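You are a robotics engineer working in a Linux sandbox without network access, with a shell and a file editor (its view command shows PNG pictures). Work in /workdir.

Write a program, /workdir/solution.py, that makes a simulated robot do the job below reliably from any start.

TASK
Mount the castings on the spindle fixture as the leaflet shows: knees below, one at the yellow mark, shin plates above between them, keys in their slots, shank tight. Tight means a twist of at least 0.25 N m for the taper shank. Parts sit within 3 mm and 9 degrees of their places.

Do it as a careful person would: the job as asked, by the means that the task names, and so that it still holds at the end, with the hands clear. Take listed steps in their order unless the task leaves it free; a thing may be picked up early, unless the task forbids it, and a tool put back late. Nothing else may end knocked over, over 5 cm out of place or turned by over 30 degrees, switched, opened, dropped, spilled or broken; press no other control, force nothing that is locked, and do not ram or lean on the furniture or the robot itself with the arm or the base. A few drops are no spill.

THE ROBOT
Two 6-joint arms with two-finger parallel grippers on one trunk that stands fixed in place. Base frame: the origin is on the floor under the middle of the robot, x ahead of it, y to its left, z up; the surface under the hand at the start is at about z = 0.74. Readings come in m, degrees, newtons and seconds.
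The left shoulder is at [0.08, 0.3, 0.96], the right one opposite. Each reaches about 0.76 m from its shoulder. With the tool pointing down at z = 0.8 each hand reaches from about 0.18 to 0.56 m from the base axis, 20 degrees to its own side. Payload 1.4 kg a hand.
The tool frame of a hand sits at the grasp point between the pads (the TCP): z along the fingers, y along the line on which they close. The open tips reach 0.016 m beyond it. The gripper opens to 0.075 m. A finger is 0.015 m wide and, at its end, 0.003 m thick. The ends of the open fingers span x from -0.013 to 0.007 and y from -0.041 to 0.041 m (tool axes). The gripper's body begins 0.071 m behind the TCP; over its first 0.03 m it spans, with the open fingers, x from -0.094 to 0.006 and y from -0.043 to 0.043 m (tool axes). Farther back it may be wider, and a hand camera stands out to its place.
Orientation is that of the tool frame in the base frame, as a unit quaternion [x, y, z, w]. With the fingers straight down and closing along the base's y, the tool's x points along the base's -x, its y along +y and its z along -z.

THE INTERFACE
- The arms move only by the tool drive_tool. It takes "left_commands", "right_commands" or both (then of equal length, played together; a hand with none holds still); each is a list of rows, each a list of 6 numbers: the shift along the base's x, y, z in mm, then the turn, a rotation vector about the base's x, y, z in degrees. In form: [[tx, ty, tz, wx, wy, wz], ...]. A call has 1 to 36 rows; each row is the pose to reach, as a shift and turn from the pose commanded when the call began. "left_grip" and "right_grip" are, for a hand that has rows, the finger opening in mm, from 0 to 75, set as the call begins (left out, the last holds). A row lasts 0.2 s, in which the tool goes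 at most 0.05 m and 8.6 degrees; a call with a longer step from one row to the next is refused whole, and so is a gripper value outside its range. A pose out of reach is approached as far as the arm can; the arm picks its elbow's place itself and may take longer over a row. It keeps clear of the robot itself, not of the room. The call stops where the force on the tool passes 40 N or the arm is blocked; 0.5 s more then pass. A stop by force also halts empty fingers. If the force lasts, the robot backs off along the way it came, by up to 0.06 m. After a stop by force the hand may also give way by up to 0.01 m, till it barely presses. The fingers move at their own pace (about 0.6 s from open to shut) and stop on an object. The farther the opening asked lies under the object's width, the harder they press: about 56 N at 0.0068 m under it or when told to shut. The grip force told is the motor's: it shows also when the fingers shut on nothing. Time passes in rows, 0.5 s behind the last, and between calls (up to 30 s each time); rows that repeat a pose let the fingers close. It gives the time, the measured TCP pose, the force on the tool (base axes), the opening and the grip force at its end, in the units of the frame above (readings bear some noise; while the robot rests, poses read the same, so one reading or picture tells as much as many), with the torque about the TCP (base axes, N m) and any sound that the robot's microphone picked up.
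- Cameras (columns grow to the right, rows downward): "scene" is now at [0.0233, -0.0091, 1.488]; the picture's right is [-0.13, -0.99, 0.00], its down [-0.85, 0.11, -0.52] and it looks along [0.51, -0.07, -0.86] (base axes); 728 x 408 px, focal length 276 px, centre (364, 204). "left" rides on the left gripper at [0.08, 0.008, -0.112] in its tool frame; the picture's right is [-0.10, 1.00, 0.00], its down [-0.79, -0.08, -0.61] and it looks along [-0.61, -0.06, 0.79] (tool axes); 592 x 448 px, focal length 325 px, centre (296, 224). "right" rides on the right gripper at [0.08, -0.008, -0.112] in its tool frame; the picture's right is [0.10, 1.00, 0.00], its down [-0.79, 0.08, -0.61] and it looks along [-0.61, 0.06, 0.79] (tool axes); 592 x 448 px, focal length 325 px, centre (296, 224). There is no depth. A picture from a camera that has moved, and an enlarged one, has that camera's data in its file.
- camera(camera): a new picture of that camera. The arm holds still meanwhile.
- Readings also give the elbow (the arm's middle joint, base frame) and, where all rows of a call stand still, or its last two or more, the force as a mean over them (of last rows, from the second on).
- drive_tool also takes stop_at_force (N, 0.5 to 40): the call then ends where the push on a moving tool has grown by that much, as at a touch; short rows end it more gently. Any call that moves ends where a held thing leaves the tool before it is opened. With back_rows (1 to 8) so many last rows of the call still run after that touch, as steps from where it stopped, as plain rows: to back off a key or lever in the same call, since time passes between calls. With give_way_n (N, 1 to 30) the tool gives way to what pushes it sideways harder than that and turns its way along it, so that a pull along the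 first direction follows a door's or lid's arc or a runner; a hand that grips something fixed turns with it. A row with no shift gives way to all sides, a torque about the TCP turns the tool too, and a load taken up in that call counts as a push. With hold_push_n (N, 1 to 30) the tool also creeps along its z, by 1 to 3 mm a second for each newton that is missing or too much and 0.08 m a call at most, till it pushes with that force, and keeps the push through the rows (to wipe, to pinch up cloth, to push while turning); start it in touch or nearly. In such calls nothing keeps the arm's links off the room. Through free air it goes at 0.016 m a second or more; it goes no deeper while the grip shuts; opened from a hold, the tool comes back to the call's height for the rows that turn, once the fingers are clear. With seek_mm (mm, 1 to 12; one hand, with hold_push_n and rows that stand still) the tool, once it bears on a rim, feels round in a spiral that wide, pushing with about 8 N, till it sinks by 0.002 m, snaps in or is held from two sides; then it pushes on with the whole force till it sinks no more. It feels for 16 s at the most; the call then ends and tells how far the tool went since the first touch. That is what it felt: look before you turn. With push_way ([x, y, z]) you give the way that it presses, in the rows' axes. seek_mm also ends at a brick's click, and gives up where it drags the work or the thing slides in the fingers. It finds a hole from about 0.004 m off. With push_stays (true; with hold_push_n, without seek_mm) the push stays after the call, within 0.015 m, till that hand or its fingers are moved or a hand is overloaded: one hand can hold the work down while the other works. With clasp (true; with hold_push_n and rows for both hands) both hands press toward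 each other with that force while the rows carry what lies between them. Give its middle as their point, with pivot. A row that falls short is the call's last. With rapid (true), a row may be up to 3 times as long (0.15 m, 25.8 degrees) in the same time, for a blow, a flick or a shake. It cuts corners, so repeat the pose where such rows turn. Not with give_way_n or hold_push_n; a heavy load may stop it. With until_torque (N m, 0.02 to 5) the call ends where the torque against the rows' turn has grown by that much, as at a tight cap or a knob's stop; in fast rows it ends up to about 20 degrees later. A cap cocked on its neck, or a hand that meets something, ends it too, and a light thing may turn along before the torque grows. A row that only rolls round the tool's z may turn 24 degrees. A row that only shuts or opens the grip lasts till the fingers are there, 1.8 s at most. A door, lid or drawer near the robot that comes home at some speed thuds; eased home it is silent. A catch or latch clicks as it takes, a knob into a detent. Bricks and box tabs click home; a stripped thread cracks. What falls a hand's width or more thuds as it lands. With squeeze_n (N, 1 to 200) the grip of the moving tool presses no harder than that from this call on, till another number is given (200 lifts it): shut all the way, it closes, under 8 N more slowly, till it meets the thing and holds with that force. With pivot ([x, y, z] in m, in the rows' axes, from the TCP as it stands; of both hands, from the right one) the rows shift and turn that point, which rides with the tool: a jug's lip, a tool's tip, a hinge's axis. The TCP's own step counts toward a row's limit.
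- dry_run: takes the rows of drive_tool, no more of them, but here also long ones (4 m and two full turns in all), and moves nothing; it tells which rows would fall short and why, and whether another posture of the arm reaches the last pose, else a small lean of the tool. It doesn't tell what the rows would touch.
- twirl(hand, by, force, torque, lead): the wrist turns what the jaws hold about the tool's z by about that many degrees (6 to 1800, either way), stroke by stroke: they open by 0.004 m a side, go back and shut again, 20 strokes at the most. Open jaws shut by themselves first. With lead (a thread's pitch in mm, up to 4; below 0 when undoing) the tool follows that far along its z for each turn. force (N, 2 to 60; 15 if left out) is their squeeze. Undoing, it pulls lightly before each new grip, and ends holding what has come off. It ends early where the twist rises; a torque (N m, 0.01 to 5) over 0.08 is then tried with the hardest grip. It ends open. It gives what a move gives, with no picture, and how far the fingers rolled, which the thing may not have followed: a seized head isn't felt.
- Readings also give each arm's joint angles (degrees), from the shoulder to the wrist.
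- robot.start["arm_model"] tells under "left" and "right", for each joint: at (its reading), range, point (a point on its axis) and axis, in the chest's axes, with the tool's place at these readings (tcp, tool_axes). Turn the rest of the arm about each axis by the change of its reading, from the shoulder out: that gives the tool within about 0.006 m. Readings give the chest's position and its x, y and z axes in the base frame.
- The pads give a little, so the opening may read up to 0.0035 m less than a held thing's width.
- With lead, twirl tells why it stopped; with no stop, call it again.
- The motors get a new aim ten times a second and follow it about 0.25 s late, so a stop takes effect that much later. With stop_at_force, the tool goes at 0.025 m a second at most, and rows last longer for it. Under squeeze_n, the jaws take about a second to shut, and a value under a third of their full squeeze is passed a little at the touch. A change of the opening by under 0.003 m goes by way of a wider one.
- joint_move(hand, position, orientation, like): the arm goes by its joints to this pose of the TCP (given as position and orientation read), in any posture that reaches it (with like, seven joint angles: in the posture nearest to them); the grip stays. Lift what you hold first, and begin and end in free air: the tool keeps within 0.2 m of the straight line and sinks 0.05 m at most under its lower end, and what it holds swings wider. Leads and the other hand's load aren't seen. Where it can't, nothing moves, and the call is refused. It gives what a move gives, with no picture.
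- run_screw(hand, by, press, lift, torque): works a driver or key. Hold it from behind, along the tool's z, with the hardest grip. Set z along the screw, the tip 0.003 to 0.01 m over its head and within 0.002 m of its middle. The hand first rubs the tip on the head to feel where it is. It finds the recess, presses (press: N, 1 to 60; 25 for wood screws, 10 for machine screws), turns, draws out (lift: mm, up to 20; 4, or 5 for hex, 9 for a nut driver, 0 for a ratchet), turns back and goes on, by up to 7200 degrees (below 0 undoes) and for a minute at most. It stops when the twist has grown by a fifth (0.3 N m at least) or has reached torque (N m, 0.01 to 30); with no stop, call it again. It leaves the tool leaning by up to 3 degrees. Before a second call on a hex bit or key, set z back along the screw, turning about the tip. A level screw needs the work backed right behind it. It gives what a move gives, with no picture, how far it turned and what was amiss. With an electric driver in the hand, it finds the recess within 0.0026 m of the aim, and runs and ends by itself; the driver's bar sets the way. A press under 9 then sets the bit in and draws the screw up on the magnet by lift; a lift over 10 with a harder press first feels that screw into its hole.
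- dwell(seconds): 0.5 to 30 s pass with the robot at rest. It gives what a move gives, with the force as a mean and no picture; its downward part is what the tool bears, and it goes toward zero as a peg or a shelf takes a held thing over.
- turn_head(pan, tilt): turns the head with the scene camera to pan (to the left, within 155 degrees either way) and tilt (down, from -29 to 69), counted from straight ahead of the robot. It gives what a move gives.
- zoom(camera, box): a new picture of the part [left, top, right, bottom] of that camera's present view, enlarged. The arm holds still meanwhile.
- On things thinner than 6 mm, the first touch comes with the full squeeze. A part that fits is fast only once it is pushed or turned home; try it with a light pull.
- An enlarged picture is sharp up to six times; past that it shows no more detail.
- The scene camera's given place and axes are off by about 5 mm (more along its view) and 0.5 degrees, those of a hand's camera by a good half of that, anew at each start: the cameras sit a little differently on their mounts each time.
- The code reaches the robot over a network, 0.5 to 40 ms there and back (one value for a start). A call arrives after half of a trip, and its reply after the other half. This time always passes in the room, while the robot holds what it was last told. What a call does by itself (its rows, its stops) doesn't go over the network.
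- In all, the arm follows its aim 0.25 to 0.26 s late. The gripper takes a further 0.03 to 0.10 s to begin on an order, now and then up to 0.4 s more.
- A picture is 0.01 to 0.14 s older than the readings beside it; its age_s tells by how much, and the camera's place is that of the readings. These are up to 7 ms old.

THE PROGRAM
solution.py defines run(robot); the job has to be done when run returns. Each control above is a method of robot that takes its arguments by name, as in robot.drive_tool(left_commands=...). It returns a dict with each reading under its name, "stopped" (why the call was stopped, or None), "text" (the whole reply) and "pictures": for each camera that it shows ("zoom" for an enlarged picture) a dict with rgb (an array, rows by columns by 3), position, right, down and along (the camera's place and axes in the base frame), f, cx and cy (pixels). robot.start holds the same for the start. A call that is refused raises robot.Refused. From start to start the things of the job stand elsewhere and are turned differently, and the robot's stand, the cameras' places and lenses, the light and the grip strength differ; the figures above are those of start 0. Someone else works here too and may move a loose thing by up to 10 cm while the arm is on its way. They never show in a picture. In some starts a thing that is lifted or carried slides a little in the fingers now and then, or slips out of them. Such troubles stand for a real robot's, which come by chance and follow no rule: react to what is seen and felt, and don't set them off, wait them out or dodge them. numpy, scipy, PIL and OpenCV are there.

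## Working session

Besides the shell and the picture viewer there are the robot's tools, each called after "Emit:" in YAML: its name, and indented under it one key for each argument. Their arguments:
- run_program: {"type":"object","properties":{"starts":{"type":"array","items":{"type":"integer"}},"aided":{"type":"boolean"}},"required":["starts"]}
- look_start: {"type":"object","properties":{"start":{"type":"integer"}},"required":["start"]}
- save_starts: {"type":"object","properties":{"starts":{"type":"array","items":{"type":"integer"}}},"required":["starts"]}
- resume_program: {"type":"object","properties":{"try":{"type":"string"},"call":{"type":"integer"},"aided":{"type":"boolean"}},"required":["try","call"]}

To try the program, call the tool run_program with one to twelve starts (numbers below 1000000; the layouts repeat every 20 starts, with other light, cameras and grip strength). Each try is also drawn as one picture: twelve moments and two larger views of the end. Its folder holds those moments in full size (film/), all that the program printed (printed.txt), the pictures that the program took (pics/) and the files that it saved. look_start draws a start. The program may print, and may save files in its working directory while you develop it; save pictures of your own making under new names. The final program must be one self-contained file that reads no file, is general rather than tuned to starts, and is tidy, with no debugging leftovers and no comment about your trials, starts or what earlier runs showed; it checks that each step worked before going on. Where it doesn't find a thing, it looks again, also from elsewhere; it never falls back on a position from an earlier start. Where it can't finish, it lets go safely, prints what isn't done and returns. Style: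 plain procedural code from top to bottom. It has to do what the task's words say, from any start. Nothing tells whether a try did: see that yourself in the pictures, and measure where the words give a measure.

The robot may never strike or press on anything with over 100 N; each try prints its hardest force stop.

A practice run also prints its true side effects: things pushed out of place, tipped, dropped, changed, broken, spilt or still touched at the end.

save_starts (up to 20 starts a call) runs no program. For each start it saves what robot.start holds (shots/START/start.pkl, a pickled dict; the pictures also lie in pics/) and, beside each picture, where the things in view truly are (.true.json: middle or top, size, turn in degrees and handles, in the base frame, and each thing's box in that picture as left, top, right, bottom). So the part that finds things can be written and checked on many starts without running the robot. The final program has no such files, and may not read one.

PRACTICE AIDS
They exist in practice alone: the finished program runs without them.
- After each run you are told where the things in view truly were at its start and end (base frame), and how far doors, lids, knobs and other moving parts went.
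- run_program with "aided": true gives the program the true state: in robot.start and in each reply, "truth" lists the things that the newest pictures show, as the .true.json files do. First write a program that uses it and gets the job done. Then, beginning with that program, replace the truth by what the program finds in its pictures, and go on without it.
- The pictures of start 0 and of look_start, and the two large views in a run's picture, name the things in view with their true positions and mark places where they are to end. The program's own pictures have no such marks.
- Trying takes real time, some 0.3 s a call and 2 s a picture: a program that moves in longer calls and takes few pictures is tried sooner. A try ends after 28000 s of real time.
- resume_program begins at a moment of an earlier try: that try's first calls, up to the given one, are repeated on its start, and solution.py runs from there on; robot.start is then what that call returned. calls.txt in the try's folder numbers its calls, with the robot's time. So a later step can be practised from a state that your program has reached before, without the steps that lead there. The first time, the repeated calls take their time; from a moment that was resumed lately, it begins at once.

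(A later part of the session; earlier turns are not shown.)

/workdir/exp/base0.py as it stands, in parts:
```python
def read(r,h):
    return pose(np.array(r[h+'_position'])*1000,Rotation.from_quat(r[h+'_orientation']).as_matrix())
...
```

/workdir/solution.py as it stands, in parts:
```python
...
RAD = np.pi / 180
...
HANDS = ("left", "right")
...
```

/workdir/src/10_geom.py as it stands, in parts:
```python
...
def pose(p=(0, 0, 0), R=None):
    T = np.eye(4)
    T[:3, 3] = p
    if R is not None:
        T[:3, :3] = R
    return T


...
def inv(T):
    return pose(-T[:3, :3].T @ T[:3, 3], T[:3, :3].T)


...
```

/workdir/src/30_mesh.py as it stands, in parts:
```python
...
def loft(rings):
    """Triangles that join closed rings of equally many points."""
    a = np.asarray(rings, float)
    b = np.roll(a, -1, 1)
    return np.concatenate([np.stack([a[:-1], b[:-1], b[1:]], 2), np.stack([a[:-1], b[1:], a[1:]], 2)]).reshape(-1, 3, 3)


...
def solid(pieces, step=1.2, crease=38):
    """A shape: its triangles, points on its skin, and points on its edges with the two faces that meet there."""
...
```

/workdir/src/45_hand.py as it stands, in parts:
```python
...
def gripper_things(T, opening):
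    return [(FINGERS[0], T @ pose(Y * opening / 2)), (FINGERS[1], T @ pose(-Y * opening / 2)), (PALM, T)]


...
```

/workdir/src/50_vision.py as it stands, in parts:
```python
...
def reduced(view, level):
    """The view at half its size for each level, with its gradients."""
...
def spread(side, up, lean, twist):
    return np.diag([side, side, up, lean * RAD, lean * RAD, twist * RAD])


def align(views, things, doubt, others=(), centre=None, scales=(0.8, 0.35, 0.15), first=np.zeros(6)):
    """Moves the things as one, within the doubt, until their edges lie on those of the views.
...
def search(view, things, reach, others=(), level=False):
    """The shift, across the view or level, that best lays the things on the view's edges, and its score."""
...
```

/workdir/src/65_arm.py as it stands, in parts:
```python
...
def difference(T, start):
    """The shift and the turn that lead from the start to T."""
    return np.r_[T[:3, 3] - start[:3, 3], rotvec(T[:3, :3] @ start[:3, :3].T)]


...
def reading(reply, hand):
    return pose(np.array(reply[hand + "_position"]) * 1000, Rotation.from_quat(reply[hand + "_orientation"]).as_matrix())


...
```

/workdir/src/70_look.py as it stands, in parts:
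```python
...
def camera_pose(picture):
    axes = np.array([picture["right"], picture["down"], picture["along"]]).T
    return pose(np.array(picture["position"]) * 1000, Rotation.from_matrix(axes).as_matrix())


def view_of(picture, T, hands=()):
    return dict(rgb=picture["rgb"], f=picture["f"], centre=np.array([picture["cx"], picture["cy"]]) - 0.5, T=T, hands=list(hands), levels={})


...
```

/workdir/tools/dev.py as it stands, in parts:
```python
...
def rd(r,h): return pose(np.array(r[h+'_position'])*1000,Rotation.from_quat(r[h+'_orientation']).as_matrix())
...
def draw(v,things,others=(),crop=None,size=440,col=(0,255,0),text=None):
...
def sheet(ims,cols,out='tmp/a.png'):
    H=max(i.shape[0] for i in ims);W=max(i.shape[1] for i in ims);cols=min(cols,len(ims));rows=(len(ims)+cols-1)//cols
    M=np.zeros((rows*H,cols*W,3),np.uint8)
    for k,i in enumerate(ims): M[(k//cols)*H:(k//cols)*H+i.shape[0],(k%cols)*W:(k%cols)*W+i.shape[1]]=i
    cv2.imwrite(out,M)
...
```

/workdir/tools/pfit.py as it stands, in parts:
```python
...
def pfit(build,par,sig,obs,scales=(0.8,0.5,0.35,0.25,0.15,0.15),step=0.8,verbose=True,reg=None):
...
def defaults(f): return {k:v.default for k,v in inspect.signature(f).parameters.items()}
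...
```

```bash
cd /workdir && cat src/70_look.py; cat tools/dev.py; cat exp/rec.py; cat tools/mk.sh; cat tmp/surv.py
```

```text
# ---------------------------------------------------------------- looking

def camera_pose(picture):
    axes = np.array([picture["right"], picture["down"], picture["along"]]).T
    return pose(np.array(picture["position"]) * 1000, Rotation.from_matrix(axes).as_matrix())


def view_of(picture, T, hands=()):
    return dict(rgb=picture["rgb"], f=picture["f"], centre=np.array([picture["cx"], picture["cy"]]) - 0.5, T=T, hands=list(hands), levels={})


def start_arm(robot, hand):
    """Sets up a hand's state; the fingers in its own picture tell how its camera is mounted."""
    T, picture = reading(robot.start, hand), robot.start["pictures"][hand]
    view, opening = view_of(picture, inv(T) @ camera_pose(picture)), robot.start[hand + "_grip_width"] * 1000
    fingers = gripper_things(np.eye(4), opening)[:2]
    D = search(reduced(view, 1), fingers, 10)[0]
    D = align([view], moved(D, fingers), spread(4, 4, 0.3, 0.3), centre=view["T"][:3, 3], scales=(2, 1, 0.5, 0.3))[0] @ D
    ARMS[hand] = dict(read=T, command=T, trim=np.zeros(6), opening=opening, part=None, play=np.zeros(6), lens=view, mount=inv(D) @ view["T"],
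                      error=np.zeros(len(ERROR_SPREAD)), doubt=np.diag(ERROR_SPREAD ** 2))


def aim(view, hand):
    view.update(T=tool(hand) @ ARMS[hand]["mount"], hands=[thing for each in HANDS for thing in gripper_things(tool(each), ARMS[each]["opening"])])
    return view


def snap(robot, hand, point, size):
    """A picture from a hand's camera that spans so many mm round the point."""
    lens = aim(ARMS[hand]["lens"], hand)
    frame = np.array(lens["rgb"].shape[1::-1])
    half = frame / 2 * np.clip(lens["f"] * size / norm(point - lens["T"][:3, 3]) / frame[1], 1 / 6, 0.999)
    centre = np.clip(project(lens, point), half, frame - half)
    return aim(view_of(robot.zoom(camera=hand, box=np.r_[centre - half, centre + half].tolist())["pictures"]["zoom"], None), hand)


def take_bearings(view, hand, landmarks, rough=False):
    """Learns the arm's errors from where the landmarks show in its camera's view (a Kalman step)."""
    arm, A = ARMS[hand], error_effect(hand)
    others = things(apart_from(*landmarks))
    points = outline(view, things(landmarks), others + view["hands"], 300)[0]
    if len(points) < 40:
        return 0.0
    centre = np.median(points, 0)
    A[:3] += np.cross(A[3:].T, centre - tool(hand)[:3, 3]).T
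    S = A @ arm["doubt"] @ A.T
    reach = 3 * np.sqrt(np.trace(S[:3, :3]))
    D = search(reduced(view, level_for(view, centre, 1.3)), things(landmarks), reach, others + view["hands"])[0] if reach > 9 else np.eye(4)
    first = np.linalg.solve(np.linalg.cholesky(S), S[:, :3] @ np.linalg.solve(S[:3, :3], D[:3, 3]))
    D, share, firm = align([view], things(landmarks), np.linalg.cholesky(S), others, centre, (4, 2.6, 1.3, 1.3, 0.6, 0.3)[0 if rough else 3:], first)
    change = np.r_[apply(D, centre) - centre, rotvec(D)]
    log("bearings", hand, share, change[:3], change[3:] / RAD, "reach", reach)
    if share > 0.33:
        arm["error"] = arm["error"] - arm["doubt"] @ A.T @ np.linalg.solve(S, change)
        if not rough:
            firm = np.linalg.solve(np.eye(6) + firm @ (S + spread(0.2, 0.2, 0.1, 0.1) ** 2), firm)
            arm["doubt"] = arm["doubt"] - arm["doubt"] @ A.T @ (firm + firm.T) / 2 @ A @ arm["doubt"]
        aim(view, hand)
        if arm["part"]:
            arm["part"]["T"] = tool(hand) @ arm["hold"]
    return share


def measure(views, part, doubt, reach=0, centre=None):
    """Corrects a part's pose from the views if they show it there; gives the share of its edges that they show."""
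    others, fits = things(apart_from(part)), []
    starts = [np.eye(4)] + [search(reduced(view, level_for(view, middle(part), 0.8)), things([part]), reach, others + view["hands"])[0]
                            for view in views if reach]
    for D in [D for k, D in enumerate(starts) if k == 0 or norm(D[:3, 3]) > 2]:
        E, share, _ = align(views, moved(D, things([part])), doubt, others, centre, (1.2, 0.6, 0.3, 0.3))
        fits.append((share, E @ D))
    share, D = max(fits, key=lambda fit: fit[0])
    log("measure", part["kind"], share, apply(D, middle(part)) - middle(part), rotvec(D) / RAD, views=views, part=part, D=D)
    if share > SEEN[part["kind"]]:
        part["T"] = D @ part["T"]
    return share > SEEN[part["kind"]]


SEEN = dict(fixture=0.3, tray=0.25, deck=0.35, bush=0.35, knee=0.3, shin=0.3, spacer=0.35, collar=0.35, flange=0.35, shank=0.35)


def looking_pose(point, way, slope, distance):
    """The tool pose in which its camera looks past the fingers at the point, in that direction and so steeply down."""
    T = turn(Z, way) @ turn(Y, 105 + slope)
    return shifted(T, point - distance * rot(Z * way * RAD) @ rot(Y * slope * RAD) @ X - apply(T, (80, 0, -112)))


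def watch(robot, hand, points, others, keep_off=(), across=None, distances=(330, 400, 470)):
    """Puts a hand where its camera sees the points past the other things, crosswise to a direction if one is given."""
    centre, now = points.mean(0), tool(hand)
    tools = np.array([now] + [looking_pose(centre, *each) for each in itertools.product(range(-120, 121, 10), (20, 30, 40, 52), distances)])
    tree = obstacles(PARTS, *keep_off)
    costs = 2 * shortfall(inverse(hand, tools)[1], 3, 15)
    k = np.flatnonzero(np.isfinite(costs))
    costs[k] += 3 * shortfall(np.minimum(*clearances(hand, tools[k], finger_points(75), tree, 70)), 30, 70)
    for k in np.flatnonzero(np.isfinite(costs)):
        lens = dict(ARMS[hand]["lens"], T=tools[k] @ ARMS[hand]["mount"])
        ray = centre - lens["T"][:3, 3]
        lost = hidden(lens["T"][:3, 3], points - 14 * unit(ray), others + gripper_things(tools[k], 75)) | ~inside(lens, project(lens, points), 25)
        costs[k] += 6 * lost.mean() + norm(ray) / 200 + norm(tools[k, :3, 3] - now[:3, 3]) / 1000 + 0.4 * (k > 0)
        if across is not None:
            costs[k] += 4 * (unit(ray) @ across) ** 2
    log("watch", hand, costs.min(), costs[0])
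    if not np.isfinite(costs).any():
        park(robot, hand)
    elif costs.argmin():
        travel(robot, hand, tools[costs.argmin()], 75)
    return np.isfinite(costs).any()


def park(robot, hand):
    """Swings a hand aside, out of the head camera's view of the table."""
    T = turn(Z, -72 * SIDE[hand], (170, -620 * SIDE[hand], 1000)) @ turn(Y, 160)
    if norm(difference(T, tool(hand))[:3]) > 40:
        travel(robot, hand, T)


def overview(robot, T=None):
    """An enlarged view of the whole table from the head, with the hands aside."""
    for hand in HANDS:
        park(robot, hand)
    picture = robot.start["pictures"]["scene"]
    frame = np.array(picture["rgb"].shape[1::-1])
    size = frame * picture["f"] / 1200
    corners = [frame / 2 + size * (i, j) for j in (-1, 0) for i in (-1.5, -0.5, 0.5)]
    tiles = [robot.zoom(camera="scene", box=np.r_[corner, corner + size].tolist())["pictures"]["zoom"] for corner in corners]
    return stitched([view_of(tile, camera_pose(tile) if T is None else T) for tile in tiles])


def find_fixture(robot):
    """Finds the fixture and its yellow mark. As it stands level on the table, it tells how the head camera truly sits."""
    for pan, tilt in ((0, 58), (0, 54), (12, 60), (-12, 60)):
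        robot.turn_head(pan=pan, tilt=tilt)
        view = overview(robot)
        for fixture in find(view, "fixture", 1, []):
            seen = align([view], things([fixture]), spread(5, 8, 0.7, 1), scales=(1.3, 0.7, 0.7))[0] @ fixture["T"]
            level = turn(Z, np.arctan2(seen[1, 0], seen[0, 0]) / RAD, (*seen[:2, 3], TABLE))
            view["T"] = level @ inv(seen) @ view["T"]
            PARTS.append(dict(kind="fixture", T=level, mounted=True, head=view["T"]))
            return view
    return None


def missing(kind):
    return COUNT[kind] - sum(part["kind"] == kind for part in PARTS)


def survey(robot, view=None):
    """Finds all loose parts anew from the head camera."""
    view = view or overview(robot, PARTS[0]["head"])
    for part in [part for part in PARTS if not part.get("mounted")]:
        others = apart_from(part)
        points = outline(view, things([part]), (), 200)[0]
        if part.get("lost") or hidden(view["T"][:3, 3], points, things(others)).mean() < 0.5:
            D, share, _ = align([view], things([part]), spread(3, 0.3, 0.2, 4), things(others), scales=(1.3, 0.7, 0.7))
            part["T"] = D @ part["T"]
            if part.get("lost") or share < (0.4 if part["kind"] == "tray" else 0.5):
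                PARTS[:] = others
    for kind in COUNT:
        PARTS.extend(find(view, kind, missing(kind), PARTS))
    CLUTTER[:] = [clutter(view, PARTS)]
    log("survey", [(kind, missing(kind)) for kind in COUNT if missing(kind)], views=[view])
    return view


def calibrate(robot, hand):
    """Looks at the fixture from a few sides to learn the arm's errors."""
    centre = PARTS[0]["T"][:3, 3] + 40 * Z
    bearing = np.arctan2(*(centre - ROOT[hand])[1::-1]) / RAD
    for k, (way, slope) in enumerate(((45, 50), (0, 50), (20, 35))):
        travel(robot, hand, looking_pose(centre, bearing + SIDE[hand] * way, slope, 380), 75)
        view = snap(robot, hand, centre, 400)
        if k < 2:
            take_bearings(view, hand, PARTS[:1], rough=True)
        take_bearings(view, hand, PARTS)
    park(robot, hand)


import os
os.environ['OPENBLAS_NUM_THREADS']='1'
import glob,pickle,sys,os,time
os.chdir('/workdir')
for f in sorted(glob.glob('src/*.py')): exec(compile(open(f).read(),f,'exec'))
np.set_printoptions(precision=2,suppress=True,linewidth=170)
def rundir(n): return glob.glob(f'runs/{n:03d}_*')[0] if isinstance(n,int) else glob.glob('runs/%03d_start%d'%n)[0]
def loadlog(n):
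    d=rundir(n); f=open(d+'/log.pkl','rb'); L=[]
    try:
        while 1: L.append(pickle.load(f))
    except Exception: pass
    files=sorted([x for x in glob.glob(d+'/pics/*.png')],key=lambda x:int(os.path.basename(x).split('_')[0]))
    first=int(os.path.basename(files[0]).split('_')[0]) if L[0][3]['pictures'] else -1
    for k,p in L[0][3]['pictures'].items(): p['file']=d+f'/pics/{first:03d}_{k}.png'
    files=[x for x in files if int(os.path.basename(x).split('_')[0])!=first]
    for e in L[1:]:
        for k,p in e[3]['pictures'].items(): p['file']=files.pop(0) if files else None
    return L
def mkview(p):
    return dict(rgb=cv2.imread(p['file'])[:,:,::-1].copy() if 'rgb' not in p else p['rgb'],f=p['f'],centre=np.array([p['cx'],p['cy']])-0.5,levels={},hands=[],
       T=pose(np.array(p['position'])*1000,Rotation.from_matrix(np.array([p['right'],p['down'],p['along']]).T).as_matrix()))
def rd(r,h): return pose(np.array(r[h+'_position'])*1000,Rotation.from_quat(r[h+'_orientation']).as_matrix())
def views(n):
    V={}
    for k,name,kw,r,dt in loadlog(n):
        if 'left_position' in r: state=r; hist=(hist if k else [])+[r]
        for c,p in r['pictures'].items():
            v=mkview(p); v['reply']=r; v['state']=state; v['hist']=hist; v['call']=k; v['cam']=kw.get('camera',c); i=int(os.path.basename(p['file']).split('_')[0]); V[i if k else c]=v
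    return V
def draw(v,things,others=(),crop=None,size=440,col=(0,255,0),text=None):
    P,W=outline(v,things,others,3000); px=project(v,P); im=v['rgb'][:,:,::-1]
    if crop and len(px):
        c=(px.min(0)+px.max(0))/2; h=(px.max(0)-px.min(0)).max()/2*crop; s=size/2/h
        im=cv2.warpAffine(im,np.array([[s,0,size/2-s*c[0]],[0,s,size/2-s*c[1]]]),(size,size),flags=cv2.INTER_CUBIC); px=(px-c)*s+size/2
    im=im.copy()
    for u,w in px.round().astype(int):
        if 0<=w<im.shape[0] and 0<=u<im.shape[1]: im[w,u]=col
    if text: cv2.putText(im,text,(3,14),0,0.5,(0,255,255),1)
    return im
def sheet(ims,cols,out='tmp/a.png'):
    H=max(i.shape[0] for i in ims);W=max(i.shape[1] for i in ims);cols=min(cols,len(ims));rows=(len(ims)+cols-1)//cols
    M=np.zeros((rows*H,cols*W,3),np.uint8)
    for k,i in enumerate(ims): M[(k//cols)*H:(k//cols)*H+i.shape[0],(k%cols)*W:(k%cols)*W+i.shape[1]]=i
    cv2.imwrite(out,M)
def back(v,px,z):
    d=v['T'][:3,:3]@np.r_[(np.array(px)-v['centre'])/v['f'],1]; o=v['T'][:3,3]; return o+d*(z-o[2])/d[2]
def mosaic(n):
    V=views(n); T=[V[i] for i in V if isinstance(i,int)][1:7]
    return dict(T[0],rgb=np.vstack([np.hstack([t['rgb'] for t in T[k:k+3]]) for k in (0,3)]),levels={}),T
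SURV=[(9,s) for s in range(12)]+[(10,s) for s in (13,15,16,17)]
def mosaic(n):
    V=views(n); return stitched([V[i] for i in V if isinstance(i,int)][1:7])
def yaw(T): return np.arctan2(T[1,0],T[0,0])/RAD
def desc(p): return '(%.0f,%.0f,%.0f y%.0f t%.0f)%.2f'%(*middle(p),yaw(p['T']),np.arccos(min(p['T'][2,2],1))/RAD,p.get('score',0))
cv2.setNumThreads(1)

import pickle, time as _time
np.set_printoptions(precision=2,suppress=True,linewidth=170)
class Rec:
    def __init__(s,robot):
        s.r=robot; s.start=robot.start; s.Refused=robot.Refused; s.f=open('log.pkl','wb'); s.n=0; s.put('start',{},robot.start,0)
    def put(s,name,kw,out,dt):
        o=dict(out); o['pictures']={k:{a:b for a,b in v.items() if a!='rgb'} for k,v in out.get('pictures',{}).items()}
        pickle.dump((s.n,name,kw,o,dt),s.f); s.f.flush()
    def __getattr__(s,name):
        def call(**kw):
            t=_time.time(); s.n+=1; out=getattr(s.r,name)(**kw); s.put(name,kw,out,_time.time()-t); return out
        return call
#!/bin/bash
# mk.sh file... : concatenates into solution.py
cd /workdir; for f in "$@"; do cat $f; echo; echo; done > solution.py; python3 -m py_compile solution.py
exec(open('/workdir/tools/dev.py').read())
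from multiprocessing import Pool
def f(n):
    v=mosaic(n); known=[]; out=f'== {n} '; t=time.time()
    for kind,c in COUNT.items():
        K=find(v,kind,c,known)
        if kind=='fixture':
            D,s,_=align([v],things(K),spread(5,8,.7,1),scales=(1.3,.7,.7)); T=D@K[0]['T']; flat=turn(Z,yaw(T),(*T[:2,3],TABLE)); v['T']=flat@inv(T)@v['T']; K[0]['T']=flat
        out+=kind[:3]+' '+' '.join('%.0f'%(100*p['score']) for p in K)+' MISS'*(c-len(K))+' '
        known+=K
    pickle.dump((v['T'],known),open(f'tmp/lay{n[1]}.pkl','wb'))
    return out+'%.0fs'%(time.time()-t)+desc(known[0])
for o in Pool(2).map(f,SURV): print(o)
```

```bash
cd /workdir && cat > tmp/t.py <<'EOF'
exec(open('/workdir/tools/dev.py').read())
ims=[]
for s in (0,17):
    st=pickle.load(open(f'shots/{s}/start.pkl','rb'))
    for h in HANDS:
        T=reading(st,h); p=st['pictures'][h]
        v=view_of(p,inv(T)@camera_pose(p))
        ims.append(cv2.resize(draw(v,gripper_things(np.eye(4),st[h+'_grip_width']*1000)[:2]),None,fx=1.3,fy=1.3))
sheet(ims,2)
EOF
rm -f tmp/a.png; timeout 100 python3 tmp/t.py; cat tools/pfit.py; cat tmp/grip.py
```

```text
# parametric shape fitting (development only)
exec(open('/workdir/tools/dev.py').read())
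from scipy.spatial import cKDTree
def bary(faces,P):
    # for points on edges: (face, corner weights)
    a=faces.reshape(-1,3); b=np.roll(faces,-1,1).reshape(-1,3); d=b-a; L=(d*d).sum(1)+1e-12
    t=np.clip((P@d.T-(a*d).sum(1))/L,0,1)
    D2=(P*P).sum(1)[:,None]-2*(P@a.T)-2*t*(P@d.T)+(a*a).sum(1)+2*t*(a*d).sum(1)+t*t*L
    k=D2.argmin(1); return k,t[np.arange(len(P)),k]
def pfit(build,par,sig,obs,scales=(0.8,0.5,0.35,0.25,0.15,0.15),step=0.8,verbose=True,reg=None):
    # obs: list of dict(v=view,T=pose,doubt=6x6,others=[]); par: dict; sig: dict of prior sigmas
    names=list(sig); p0=np.array([par[n] for n in names],float); s=np.array([sig[n] for n in names]); p=p0.copy(); m=len(p)
    mk=lambda p: np.concatenate(build(**{**par,**dict(zip(names,p))}))
    for o in obs: o['a']=np.zeros(6); o['T0']=o['T']
    for scale in scales:
        F=mk(p); sh=solid([F],step); dF=np.array([(mk(p+e*s*1e-3)-F)*1e3 for e in np.eye(m)]); rowsJ=[]
        for i,o in enumerate(obs):
            c=o.setdefault('c',apply(o['T0'],sh['middle'])); view=reduced(o['v'],level_for(o['v'],c,scale))
            P,W=outline(view,[(sh,o['T'])],o.get('others',()),900)
            if 'mask' in o: k=o['mask'](project(o['v'],P)); P,W=P[k],W[k]
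            if len(P)<10: continue
            px,n=across(view,P,W); pull=np.stack([((project(view,P+0.01*e)-px)*n).sum(1)*100 for e in (X,Y,Z)],1)
            k,t=bary(F,apply(inv(o['T']),P)); dP=dF.reshape(m,-1,3)[:,k]*(1-t)[:,None]+np.roll(dF,-1,2).reshape(m,-1,3)[:,k]*t[:,None]
            J=np.zeros((len(P),m+6*len(obs))); J[:,:m]=np.einsum('mnk,nk->nm',dP@o['T'][:3,:3].T,pull)
            J[:,m+6*i:m+6*i+6]=np.c_[pull,np.cross(P-c-(o['doubt']@o['a'])[:3],pull)]@o['doubt']
            rowsJ.append((J,1/(0.3**2+(0.12*norm(pull))**2)/5,*edge_offsets(view,px,n,5),np.full(len(P),i)))
        A,trust,off,clear,idx=map(np.concatenate,zip(*rowsJ)); x=x0=np.r_[(p-p0)/s,np.concatenate([o['a'] for o in obs])]
        for w in (2.5,2,1.6,1.3,1,1,.8,.8):
            votes=clear*np.exp(-.5*((off-(A@(x-x0))[:,None])/w)**2); tot=votes.sum(1)+1e-9; wt=trust*tot/(tot+.15)
            H=(A.T*wt)@A+np.eye(len(x)); x=np.linalg.solve(H,A.T@(wt*((votes*off).sum(1)/tot+A@x0)))
        p=p0+x[:m]*s
        for i,o in enumerate(obs): o['a']=x[m+6*i:m+6*i+6]; o['T']=about(o['c'],o['doubt']@o['a'])@o['T0']; o['share']=votes.max(1)[idx==i].mean() if (idx==i).any() else 0
    sd=np.sqrt(np.diag(np.linalg.inv(H)))[:m]*s
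    for o in obs: o.pop('c')
    if verbose: print(' '.join(f'{n}={a:.2f}({b:.2f})' for n,a,b in zip(names,p,sd)),'| share',np.array([o['share'] for o in obs]))
    return {**par,**dict(zip(names,p))},solid([mk(p)],step)
def init(v,sh,T,reach=15,doubt=spread(6,6,3,3),others=()):
    D,s=search(v,[(sh,T)],reach,others); T=D@T
    D,s,_=align([v],[(sh,T)],doubt,others,scales=(1.2,0.8,0.5))
    return dict(v=v,T=D@T,doubt=doubt,others=others)
import inspect
def defaults(f): return {k:v.default for k,v in inspect.signature(f).parameters.items()}
def auto(f,cases,fixed,sig=1.0,reach=20,doubt=spread(6,6,2,3),minshare=.25,show=2,step=0.8,size=400):
    par=defaults(f); sh=solid(f(),step)
    obs=[init(v,sh,T,reach,doubt) for v,T in cases]
    for k in range(2):
        par,sh=pfit(f,par,{k:sig for k in par if k not in fixed},obs,verbose=k,step=step); obs=[o for o in obs if o['share']>minshare]
    return [draw(o['v'],[(sh,o['T'])],crop=1.1,size=size) for o in obs[:show]]
exec(open('/workdir/tools/pfit.py').read())
def hand(w=37.5,xa=6.7,xb=4.0,x0=-5.5,x2=-26,x3=-48,x4=-68,x5=-92,z2=-8,z3=-30,z4=-42,z5=-52,z6=-67,t0=2.7,t2=7,t3=17,t4=22,t5=26,r0=-71,r1=-86,ra=5,ry=43,mr=28.5,mz=-140,bz=-107,bx=-93,by=17,k=12,kx=-10,kz=-61):
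    fr=lambda z: xa+(xb-xa)*(16-z)/83
    st=[(z6,x5,t5),(z5,x5,t5),(z4,x4,t4),(z3,x3,t3),(z2,x2,t2),(16,x0,t0)]
    rings=[[(fr(z),w+t,z),(x,w+t,z),(x,w,z),(fr(z),w,z)] for z,x,t in st]
    f=loft([[np.mean(rings[0],0)]*4,*rings,[np.mean(rings[-1],0)]*4])
    return [f,(f*(1,-1,1))[:,::-1],box((-88-ra,-ry,r1),(ra,ry,r0)),lathe([(0,mz),(mr,mz),(mr,r1)],24)-(44,0,0),box((bx,-by,bz),(-70,by,r1+1)),box((kx,-w-1,z6),(xb,k,kz))]
V=views(6); sh=solid(hand(),1.2); par=defaults(hand)
obs=[init(V[i],sh,rd(V[i]['state'],'right'),30,spread(6,6,3,3)) for i in (4,8,13,11,6)]
W=views((5,17)); obs+=[init(W[i],sh,rd(W[i]['state'],'right'),30,spread(6,6,3,3)) for i in (213,215)]
own=[]
for s in range(20):
    st=pickle.load(open(f'shots/{s}/start.pkl','rb'))
    for h in HANDS:
        v=mkview(st['pictures'][h]); T=rd(st,h); o=init(v,sh,T,10,spread(3,3,.3,.3)); o['mask']=lambda px: px[:,1]<350; o['R']=T; own.append(o)
for k in range(3):
    par,sh=pfit(hand,par,{k:3 for k in par if k not in('w','xa')},obs+own[:12],step=1.2,scales=(1.2,.8,.5,.5,.35),verbose=k==2)
sheet([draw(dict(o['v'],rgb=(255*(o['v']['rgb']/255.)**.6).astype('u1')),[(sh,o['T'])],crop=1.0,size=500) for o in obs[:4]+own[:2]],3)
```

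View /workdir/tmp/a.png

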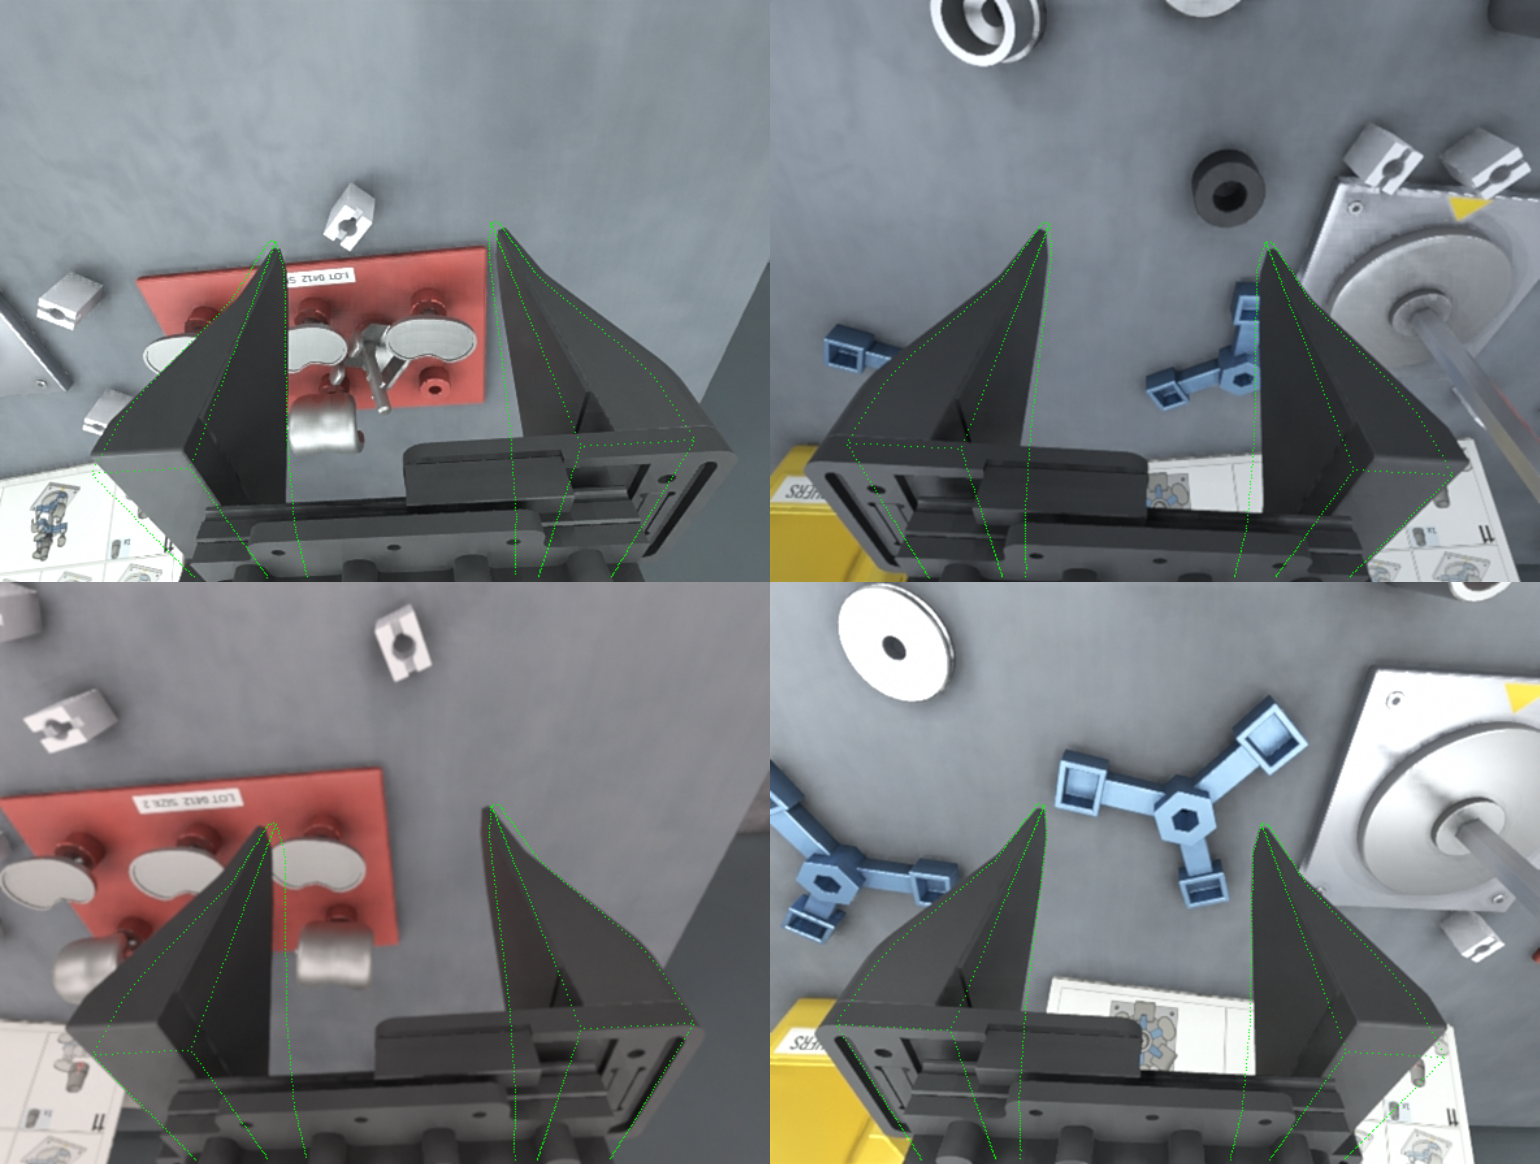

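```bash
cd /workdir && cat > tmp/grip2.py <<'EOF'
exec(open('/workdir/tools/pfit.py').read())
def init(v,sh,T,reach=15,doubt=spread(6,6,3,3),others=()):
    D,s=search(reduced(v,1),[(sh,T)],reach,others); T=D@T
    D,s,_=align([v],[(sh,T)],doubt,others,scales=(1.2,0.8,0.5))
    return dict(v=v,T=D@T,doubt=doubt,others=others)
def hand(w=37.5,f0=5.8,f1=5.9,f2=6,f3=6.2,f4=6.3,f5=6.4,f6=6.5,f7=4.,t0=20.3,t1=20.3,t2=18.6,t3=11.7,t4=6.8,t5=4.5,t6=3,t7=2.5,z6=13.):
    st=[(-68,f0,-94,t0),(-54,f1,-94,t1),(-47,f2,-69,t2),(-29,f3,-44,t3),(-16,f4,-33,t4),(-2,f5,-21,t5),(z6,f6,-8.5,t6),(16,f7,-5,t7)]
    rings=[[(fr,w+t,z),(x,w+t,z),(x,w,z),(fr,w,z)] for z,fr,x,t in st]
    f=loft([[np.mean(rings[0],0)]*4,*rings,[np.mean(rings[-1],0)]*4])
    return [f,(f*(1,-1,1))[:,::-1]]
sh=solid(hand(),0.8); par=defaults(hand)
own=[]
for s in range(20):
    st=pickle.load(open(f'shots/{s}/start.pkl','rb'))
    for h in HANDS:
        T=rd(st,h); p=st['pictures'][h]; v=view_of(p,inv(T)@camera_pose(p)); v['rgb']=v['rgb'][:330]
        o=init(v,sh,np.eye(4),10,spread(3,3,.3,.3)); own.append(o)
for k in range(5):
    par,sh=pfit(hand,par,{k:2 for k in par if k not in('w',)},own,step=.8,scales=(1.2,.8,.5,.35),verbose=k==4)
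    d=np.array([difference(o['T'],np.eye(4)) for o in own]); d[:,3:]/=RAD
    print(d.mean(0),d.std(0),np.mean([o['share'] for o in own]))
    for o,e in zip(own,d): o['T']=pose(e[:3]-d.mean(0)[:3])
sheet([cv2.resize(draw(o['v'],[(sh,o['T'])])[150:],None,fx=2,fy=2) for o in own[:3]],1)
EOF
rm -f tmp/a.png; time timeout 500 python3 tmp/grip2.py
```

```text
[ 0.88  0.17 -1.72 -0.08 -2.8  -0.03] [2.23 1.93 3.04 0.51 0.53 0.22] 0.6078179382035065
[ 1.95  0.17 -1.74 -0.03 -0.69 -0.03] [2.23 1.92 3.05 0.44 0.32 0.23] 0.5370033516274445
[ 1.92  0.17 -1.75 -0.03 -0.69 -0.02] [2.23 1.93 3.08 0.44 0.32 0.23] 0.571427518860576
[ 1.92  0.17 -1.74 -0.04 -0.69 -0.02] [2.23 1.93 3.09 0.44 0.33 0.23] 0.5765953385583423
f0=12.51(0.08) f1=9.06(0.05) f2=8.37(0.05) f3=6.87(0.05) f4=5.48(0.05) f5=10.88(0.04) f6=6.80(0.09) f7=10.11(0.23) t0=15.96(0.05) t1=18.64(0.03) t2=16.78(0.04) t3=11.29(0.04) t4=7.37(0.04) t5=-0.46(0.02) t6=0.07(0.03) t7=-0.15(0.02) z6=15.65(0.08) | share [0.61 0.58 0.34 0.6  0.57 0.53 0.6  0.61 0.59 0.59 0.53 0.57 0.57 0.54 0.57 0.51 0.57 0.6  0.54 0.57 0.57 0.57 0.31 0.59 0.61 0.58 0.52 0.54 0.6  0.58 0.57 0.59 0.58
 0.54 0.55 0.58 0.62 0.55 0.6  0.58]
[ 1.94  0.17 -1.75 -0.04 -0.7  -0.03] [2.23 1.93 3.07 0.44 0.32 0.23] 0.5602017023431518
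real	0m23.233s
user	0m20.929s
sys	0m1.475s
```

View /workdir/tmp/a.png

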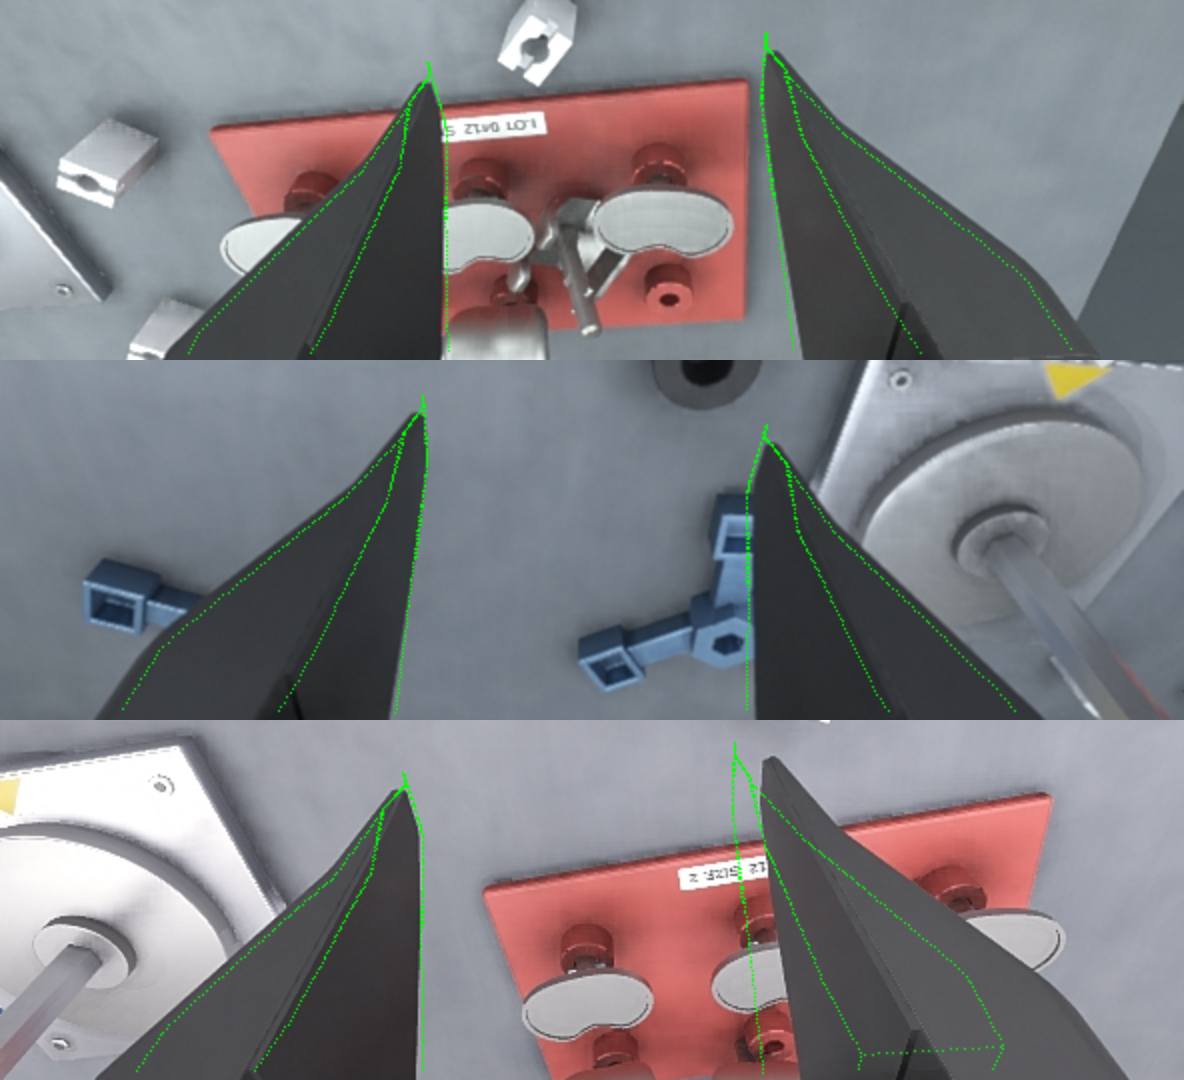

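```bash
cd /workdir && cat > tmp/grip2.py <<'EOF'
exec(open('/workdir/tools/pfit.py').read())
def init(v,sh,T,reach=15,doubt=spread(6,6,3,3),others=()):
    fits=[]
    for d in (-8,-4,0,4,8):
        T=pose(d*v['T'][:3,2]); D,s=search(reduced(v,1),[(sh,T)],reach,others); T=D@T
        D,s,_=align([v],[(sh,T)],doubt,others,scales=(1.2,0.8,0.5)); fits.append((s,D@T))
    s,T=max(fits,key=lambda f:f[0])
    return dict(v=v,T=pose(T[:3,3]),doubt=doubt,others=others)
def hand(w=37.5,b2=-69,b3=-44,b4=-33,b5=-21,b6=-9.,b7=-6.,t0=20.3,t1=20.3,t2=18.6,t3=11.7,t4=6.8,t5=4.5,t6=3,t7=2.5,f7=5.,z6=13.,z2=-47,z4=-16):
    st=[(-68,-94,t0),(-54,-94,t1),(z2,b2,t2),(-29,b3,t3),(z4,b4,t4),(-2,b5,t5),(z6,b6,t6),(16,b7,t7)]
    fr=lambda z: 6.5+z/92 if z<16 else f7
    rings=[[(fr(z),w+t,z),(x,w+t,z),(x,w,z),(fr(z),w,z)] for z,x,t in st]
    f=loft([[np.mean(rings[0],0)]*4,*rings,[np.mean(rings[-1],0)]*4])
    return [f,(f*(1,-1,1))[:,::-1]]
sh=solid(hand(),0.8); par=defaults(hand)
vs=[]
for s in range(20):
    st=pickle.load(open(f'shots/{s}/start.pkl','rb'))
    for h in HANDS:
        T=rd(st,h); p=st['pictures'][h]; v=view_of(p,inv(T)@camera_pose(p)); v['rgb']=v['rgb'][:330]; vs.append(v)
for k in range(4):
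    own=[init(v,sh,np.eye(4),10,spread(3,3,.03,.03)) for v in vs]
    par,sh=pfit(hand,par,{k:1.5 for k in par if k not in('w','z6')},own,step=.8,scales=(1.2,.8,.5,.35),verbose=k==3)
    d=np.array([difference(o['T'],np.eye(4)) for o in own]); d[:,3:]/=RAD
    print(d.mean(0),d.std(0),np.mean([o['share'] for o in own]))
sheet([cv2.resize(draw(o['v'],[(sh,o['T'])])[150:],None,fx=2,fy=2) for o in own[:3]],1)
EOF
rm -f tmp/a.png; time timeout 500 python3 tmp/grip2.py
```

```text
[ 4.97  0.38 -2.02  0.   -0.   -0.  ] [2.64 1.97 3.18 0.1  0.01 0.04] 0.5300596973941121
[ 5.01  0.38 -2.02  0.   -0.   -0.  ] [2.64 1.97 3.18 0.1  0.01 0.04] 0.5287272919231442
[ 4.97  0.38 -2.    0.   -0.   -0.  ] [2.64 1.97 3.18 0.1  0.01 0.04] 0.5314902114997755
b2=-61.97(1.43) b3=-41.81(0.11) b4=-35.16(0.13) b5=-25.19(0.07) b6=-12.71(0.07) b7=-8.85(0.19) t0=19.70(0.04) t1=19.67(0.03) t2=18.45(0.20) t3=9.25(0.03) t4=4.59(0.06) t5=1.15(0.02) t6=-0.18(0.02) t7=-0.06(0.02) f7=-0.85(0.22) z2=-50.25(0.47) z4=-18.24(0.19) | share [0.54 0.51 0.55 0.48 0.52 0.48 0.58 0.57 0.51 0.57 0.48 0.53 0.5  0.56 0.5  0.54 0.44 0.53 0.47 0.54 0.56 0.55 0.55 0.57 0.6  0.49 0.54 0.55 0.53 0.55 0.58 0.53 0.53
 0.49 0.48 0.58 0.6  0.52 0.55 0.5 ]
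[ 5.    0.38 -2.    0.   -0.   -0.  ] [2.64 1.97 3.18 0.1  0.01 0.04] 0.5309362621946964
real	0m25.944s
user	0m24.090s
sys	0m1.483s
```

View /workdir/tmp/a.png

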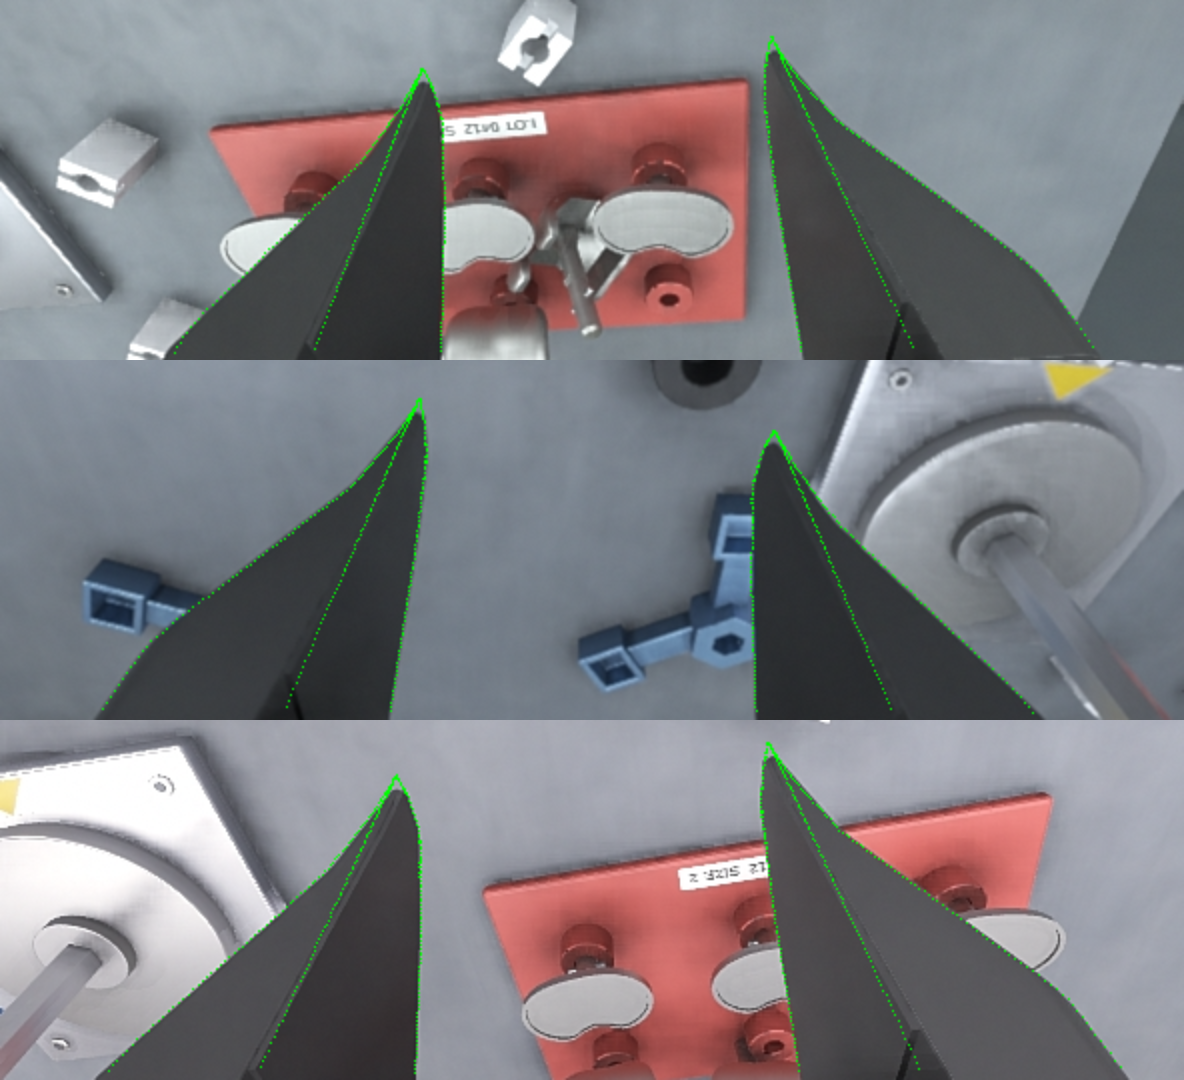

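```bash
cd /workdir && cat >> tmp/grip2.py <<'EOF'
par=defaults(hand); sh=solid(hand(),0.8)
for k in range(3):
    own=[dict(v=v,T=pose(e[:3]-d.mean(0)[:3]*(1,0,1)),doubt=spread(.003,.003,.003,.003)) for v,e in zip(vs,d)]
    for j in range(2): par,sh=pfit(hand,par,{k:1. for k in par if k not in('w','z6')},own,step=.8,scales=(1.2,.8,.5),verbose=k==2 and j)
    own2=[init(v,sh,np.eye(4),10,spread(3,3,.03,.03)) for v in vs]
    d=np.array([difference(o['T'],np.eye(4)) for o in own2]); d[:,3:]/=RAD
    print(d.mean(0),d.std(0),np.mean([o['share'] for o in own]))
sheet([cv2.resize(draw(o['v'],[(sh,o['T'])])[150:],None,fx=2,fy=2) for o in own[:2]],1)
EOF
sed -i 's/^for k in range(4):/for k in range(1):/' tmp/grip2.py; rm -f tmp/a.png; time timeout 500 python3 tmp/grip2.py
```

```text
[ 4.97  0.38 -2.02  0.   -0.   -0.  ] [2.64 1.97 3.18 0.1  0.01 0.04] 0.5300596973941121
[ 0.14  0.39 -0.33  0.    0.    0.  ] [2.75 1.97 3.16 0.   0.   0.  ] 0.5392457938833984
[ 0.13  0.39 -0.38  0.    0.    0.  ] [2.75 1.97 3.16 0.   0.   0.  ] 0.5807877614580971
b2=-46.02(0.82) b3=-35.63(0.08) b4=-25.80(0.12) b5=-18.94(0.07) b6=-5.68(0.09) b7=4.60(0.20) t0=23.55(0.05) t1=23.49(0.03) t2=23.34(0.06) t3=14.25(0.02) t4=7.34(0.06) t5=5.21(0.02) t6=2.36(0.03) t7=0.76(0.06) f7=-3.57(0.15) z2=-50.11(0.16) z4=-13.06(0.17) | share [0.63 0.61 0.61 0.61 0.58 0.54 0.59 0.61 0.6  0.6  0.57 0.59 0.6  0.6  0.6  0.51 0.56 0.59 0.55 0.56 0.57 0.62 0.57 0.57 0.58 0.57 0.47 0.56 0.57 0.58 0.61 0.61 0.62
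 0.55 0.59 0.58 0.6  0.61 0.62 0.59]
[ 0.13  0.39 -0.37  0.    0.    0.  ] [2.75 1.97 3.17 0.   0.   0.  ] 0.5835472051022539
real	0m28.250s
user	0m26.597s
sys	0m1.393s
```

View /workdir/tmp/a.png

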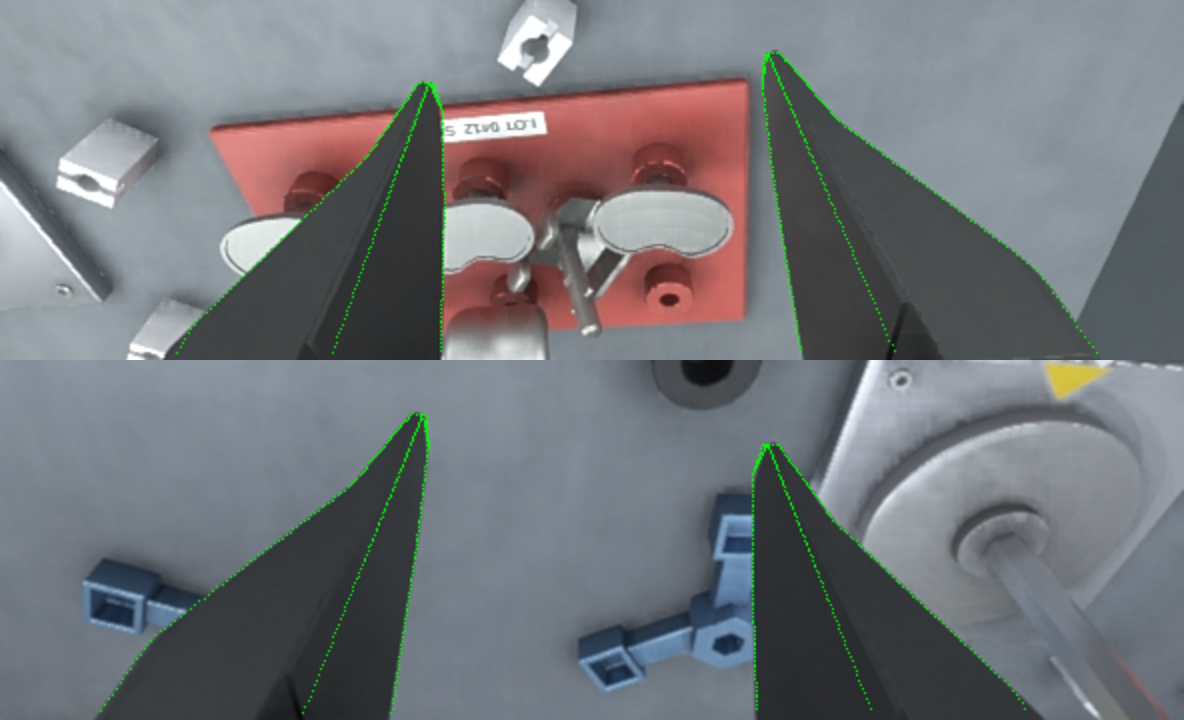

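```bash
cd /workdir && cat >> tmp/grip2.py <<'EOF'
def hand(w=37.5,i2=3.,i3=1.5,i4=1.,i5=0.,t1=23.5,t2=23.3,t3=14.25,t4=7.3,t5=5.2,t6=2.4,t7=1.5,f7=4.5,b7=-3.5):
    st=[(-68,-94,t1,3),(-54,-94,t1,3),(-50,-75,t2,i2),(-29,-44,t3,i3),(-13,-30,t4,i4),(-2,-19.5,t5,i5),(13,-6,t6,0),(16,b7,t7,0)]
    fr=lambda z: 6.5+z/92 if z<16 else f7
    rings=[[(fr(z),w+t,z),(x,w+t,z),(x,w+i,z),(fr(z),w,z)] for z,x,t,i in st]
    f=loft([[np.mean(rings[0],0)]*4,*rings,[np.mean(rings[-1],0)]*4])
    return [f,(f*(1,-1,1))[:,::-1]]
par=defaults(hand); sh=solid(hand(),0.8)
for k in range(2):
    own=[dict(v=v,T=pose(e[:3]-d.mean(0)[:3]*(1,0,1)),doubt=spread(.003,.003,.003,.003)) for v,e in zip(vs,d)]
    for j in range(2): par,sh=pfit(hand,par,{k:1. for k in par if k not in('w','z6')},own,step=.8,scales=(1.2,.8,.5),verbose=k==1 and j)
sheet([cv2.resize(draw(o['v'],[(sh,o['T'])])[150:],None,fx=2,fy=2) for o in own[:2]],1)
EOF
rm -f tmp/a.png; time timeout 500 python3 tmp/grip2.py | tail -2
```

```text
i2=2.96(0.98) i3=1.82(0.02) i4=0.98(0.01) i5=0.11(0.01) t1=23.52(0.02) t2=23.29(0.02) t3=14.25(0.02) t4=7.32(0.02) t5=5.22(0.02) t6=2.36(0.03) t7=0.76(0.06) f7=-4.01(0.16) b7=4.65(0.19) | share [0.63 0.61 0.62 0.62 0.59 0.56 0.59 0.61 0.62 0.59 0.58 0.59 0.6  0.62 0.61 0.5  0.58 0.61 0.57 0.57 0.58 0.63 0.57 0.56 0.59 0.58 0.46 0.55 0.58 0.58 0.62 0.6  0.63
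 0.55 0.61 0.58 0.61 0.62 0.62 0.62]
real	0m35.083s
user	0m33.755s
sys	0m1.281s
```

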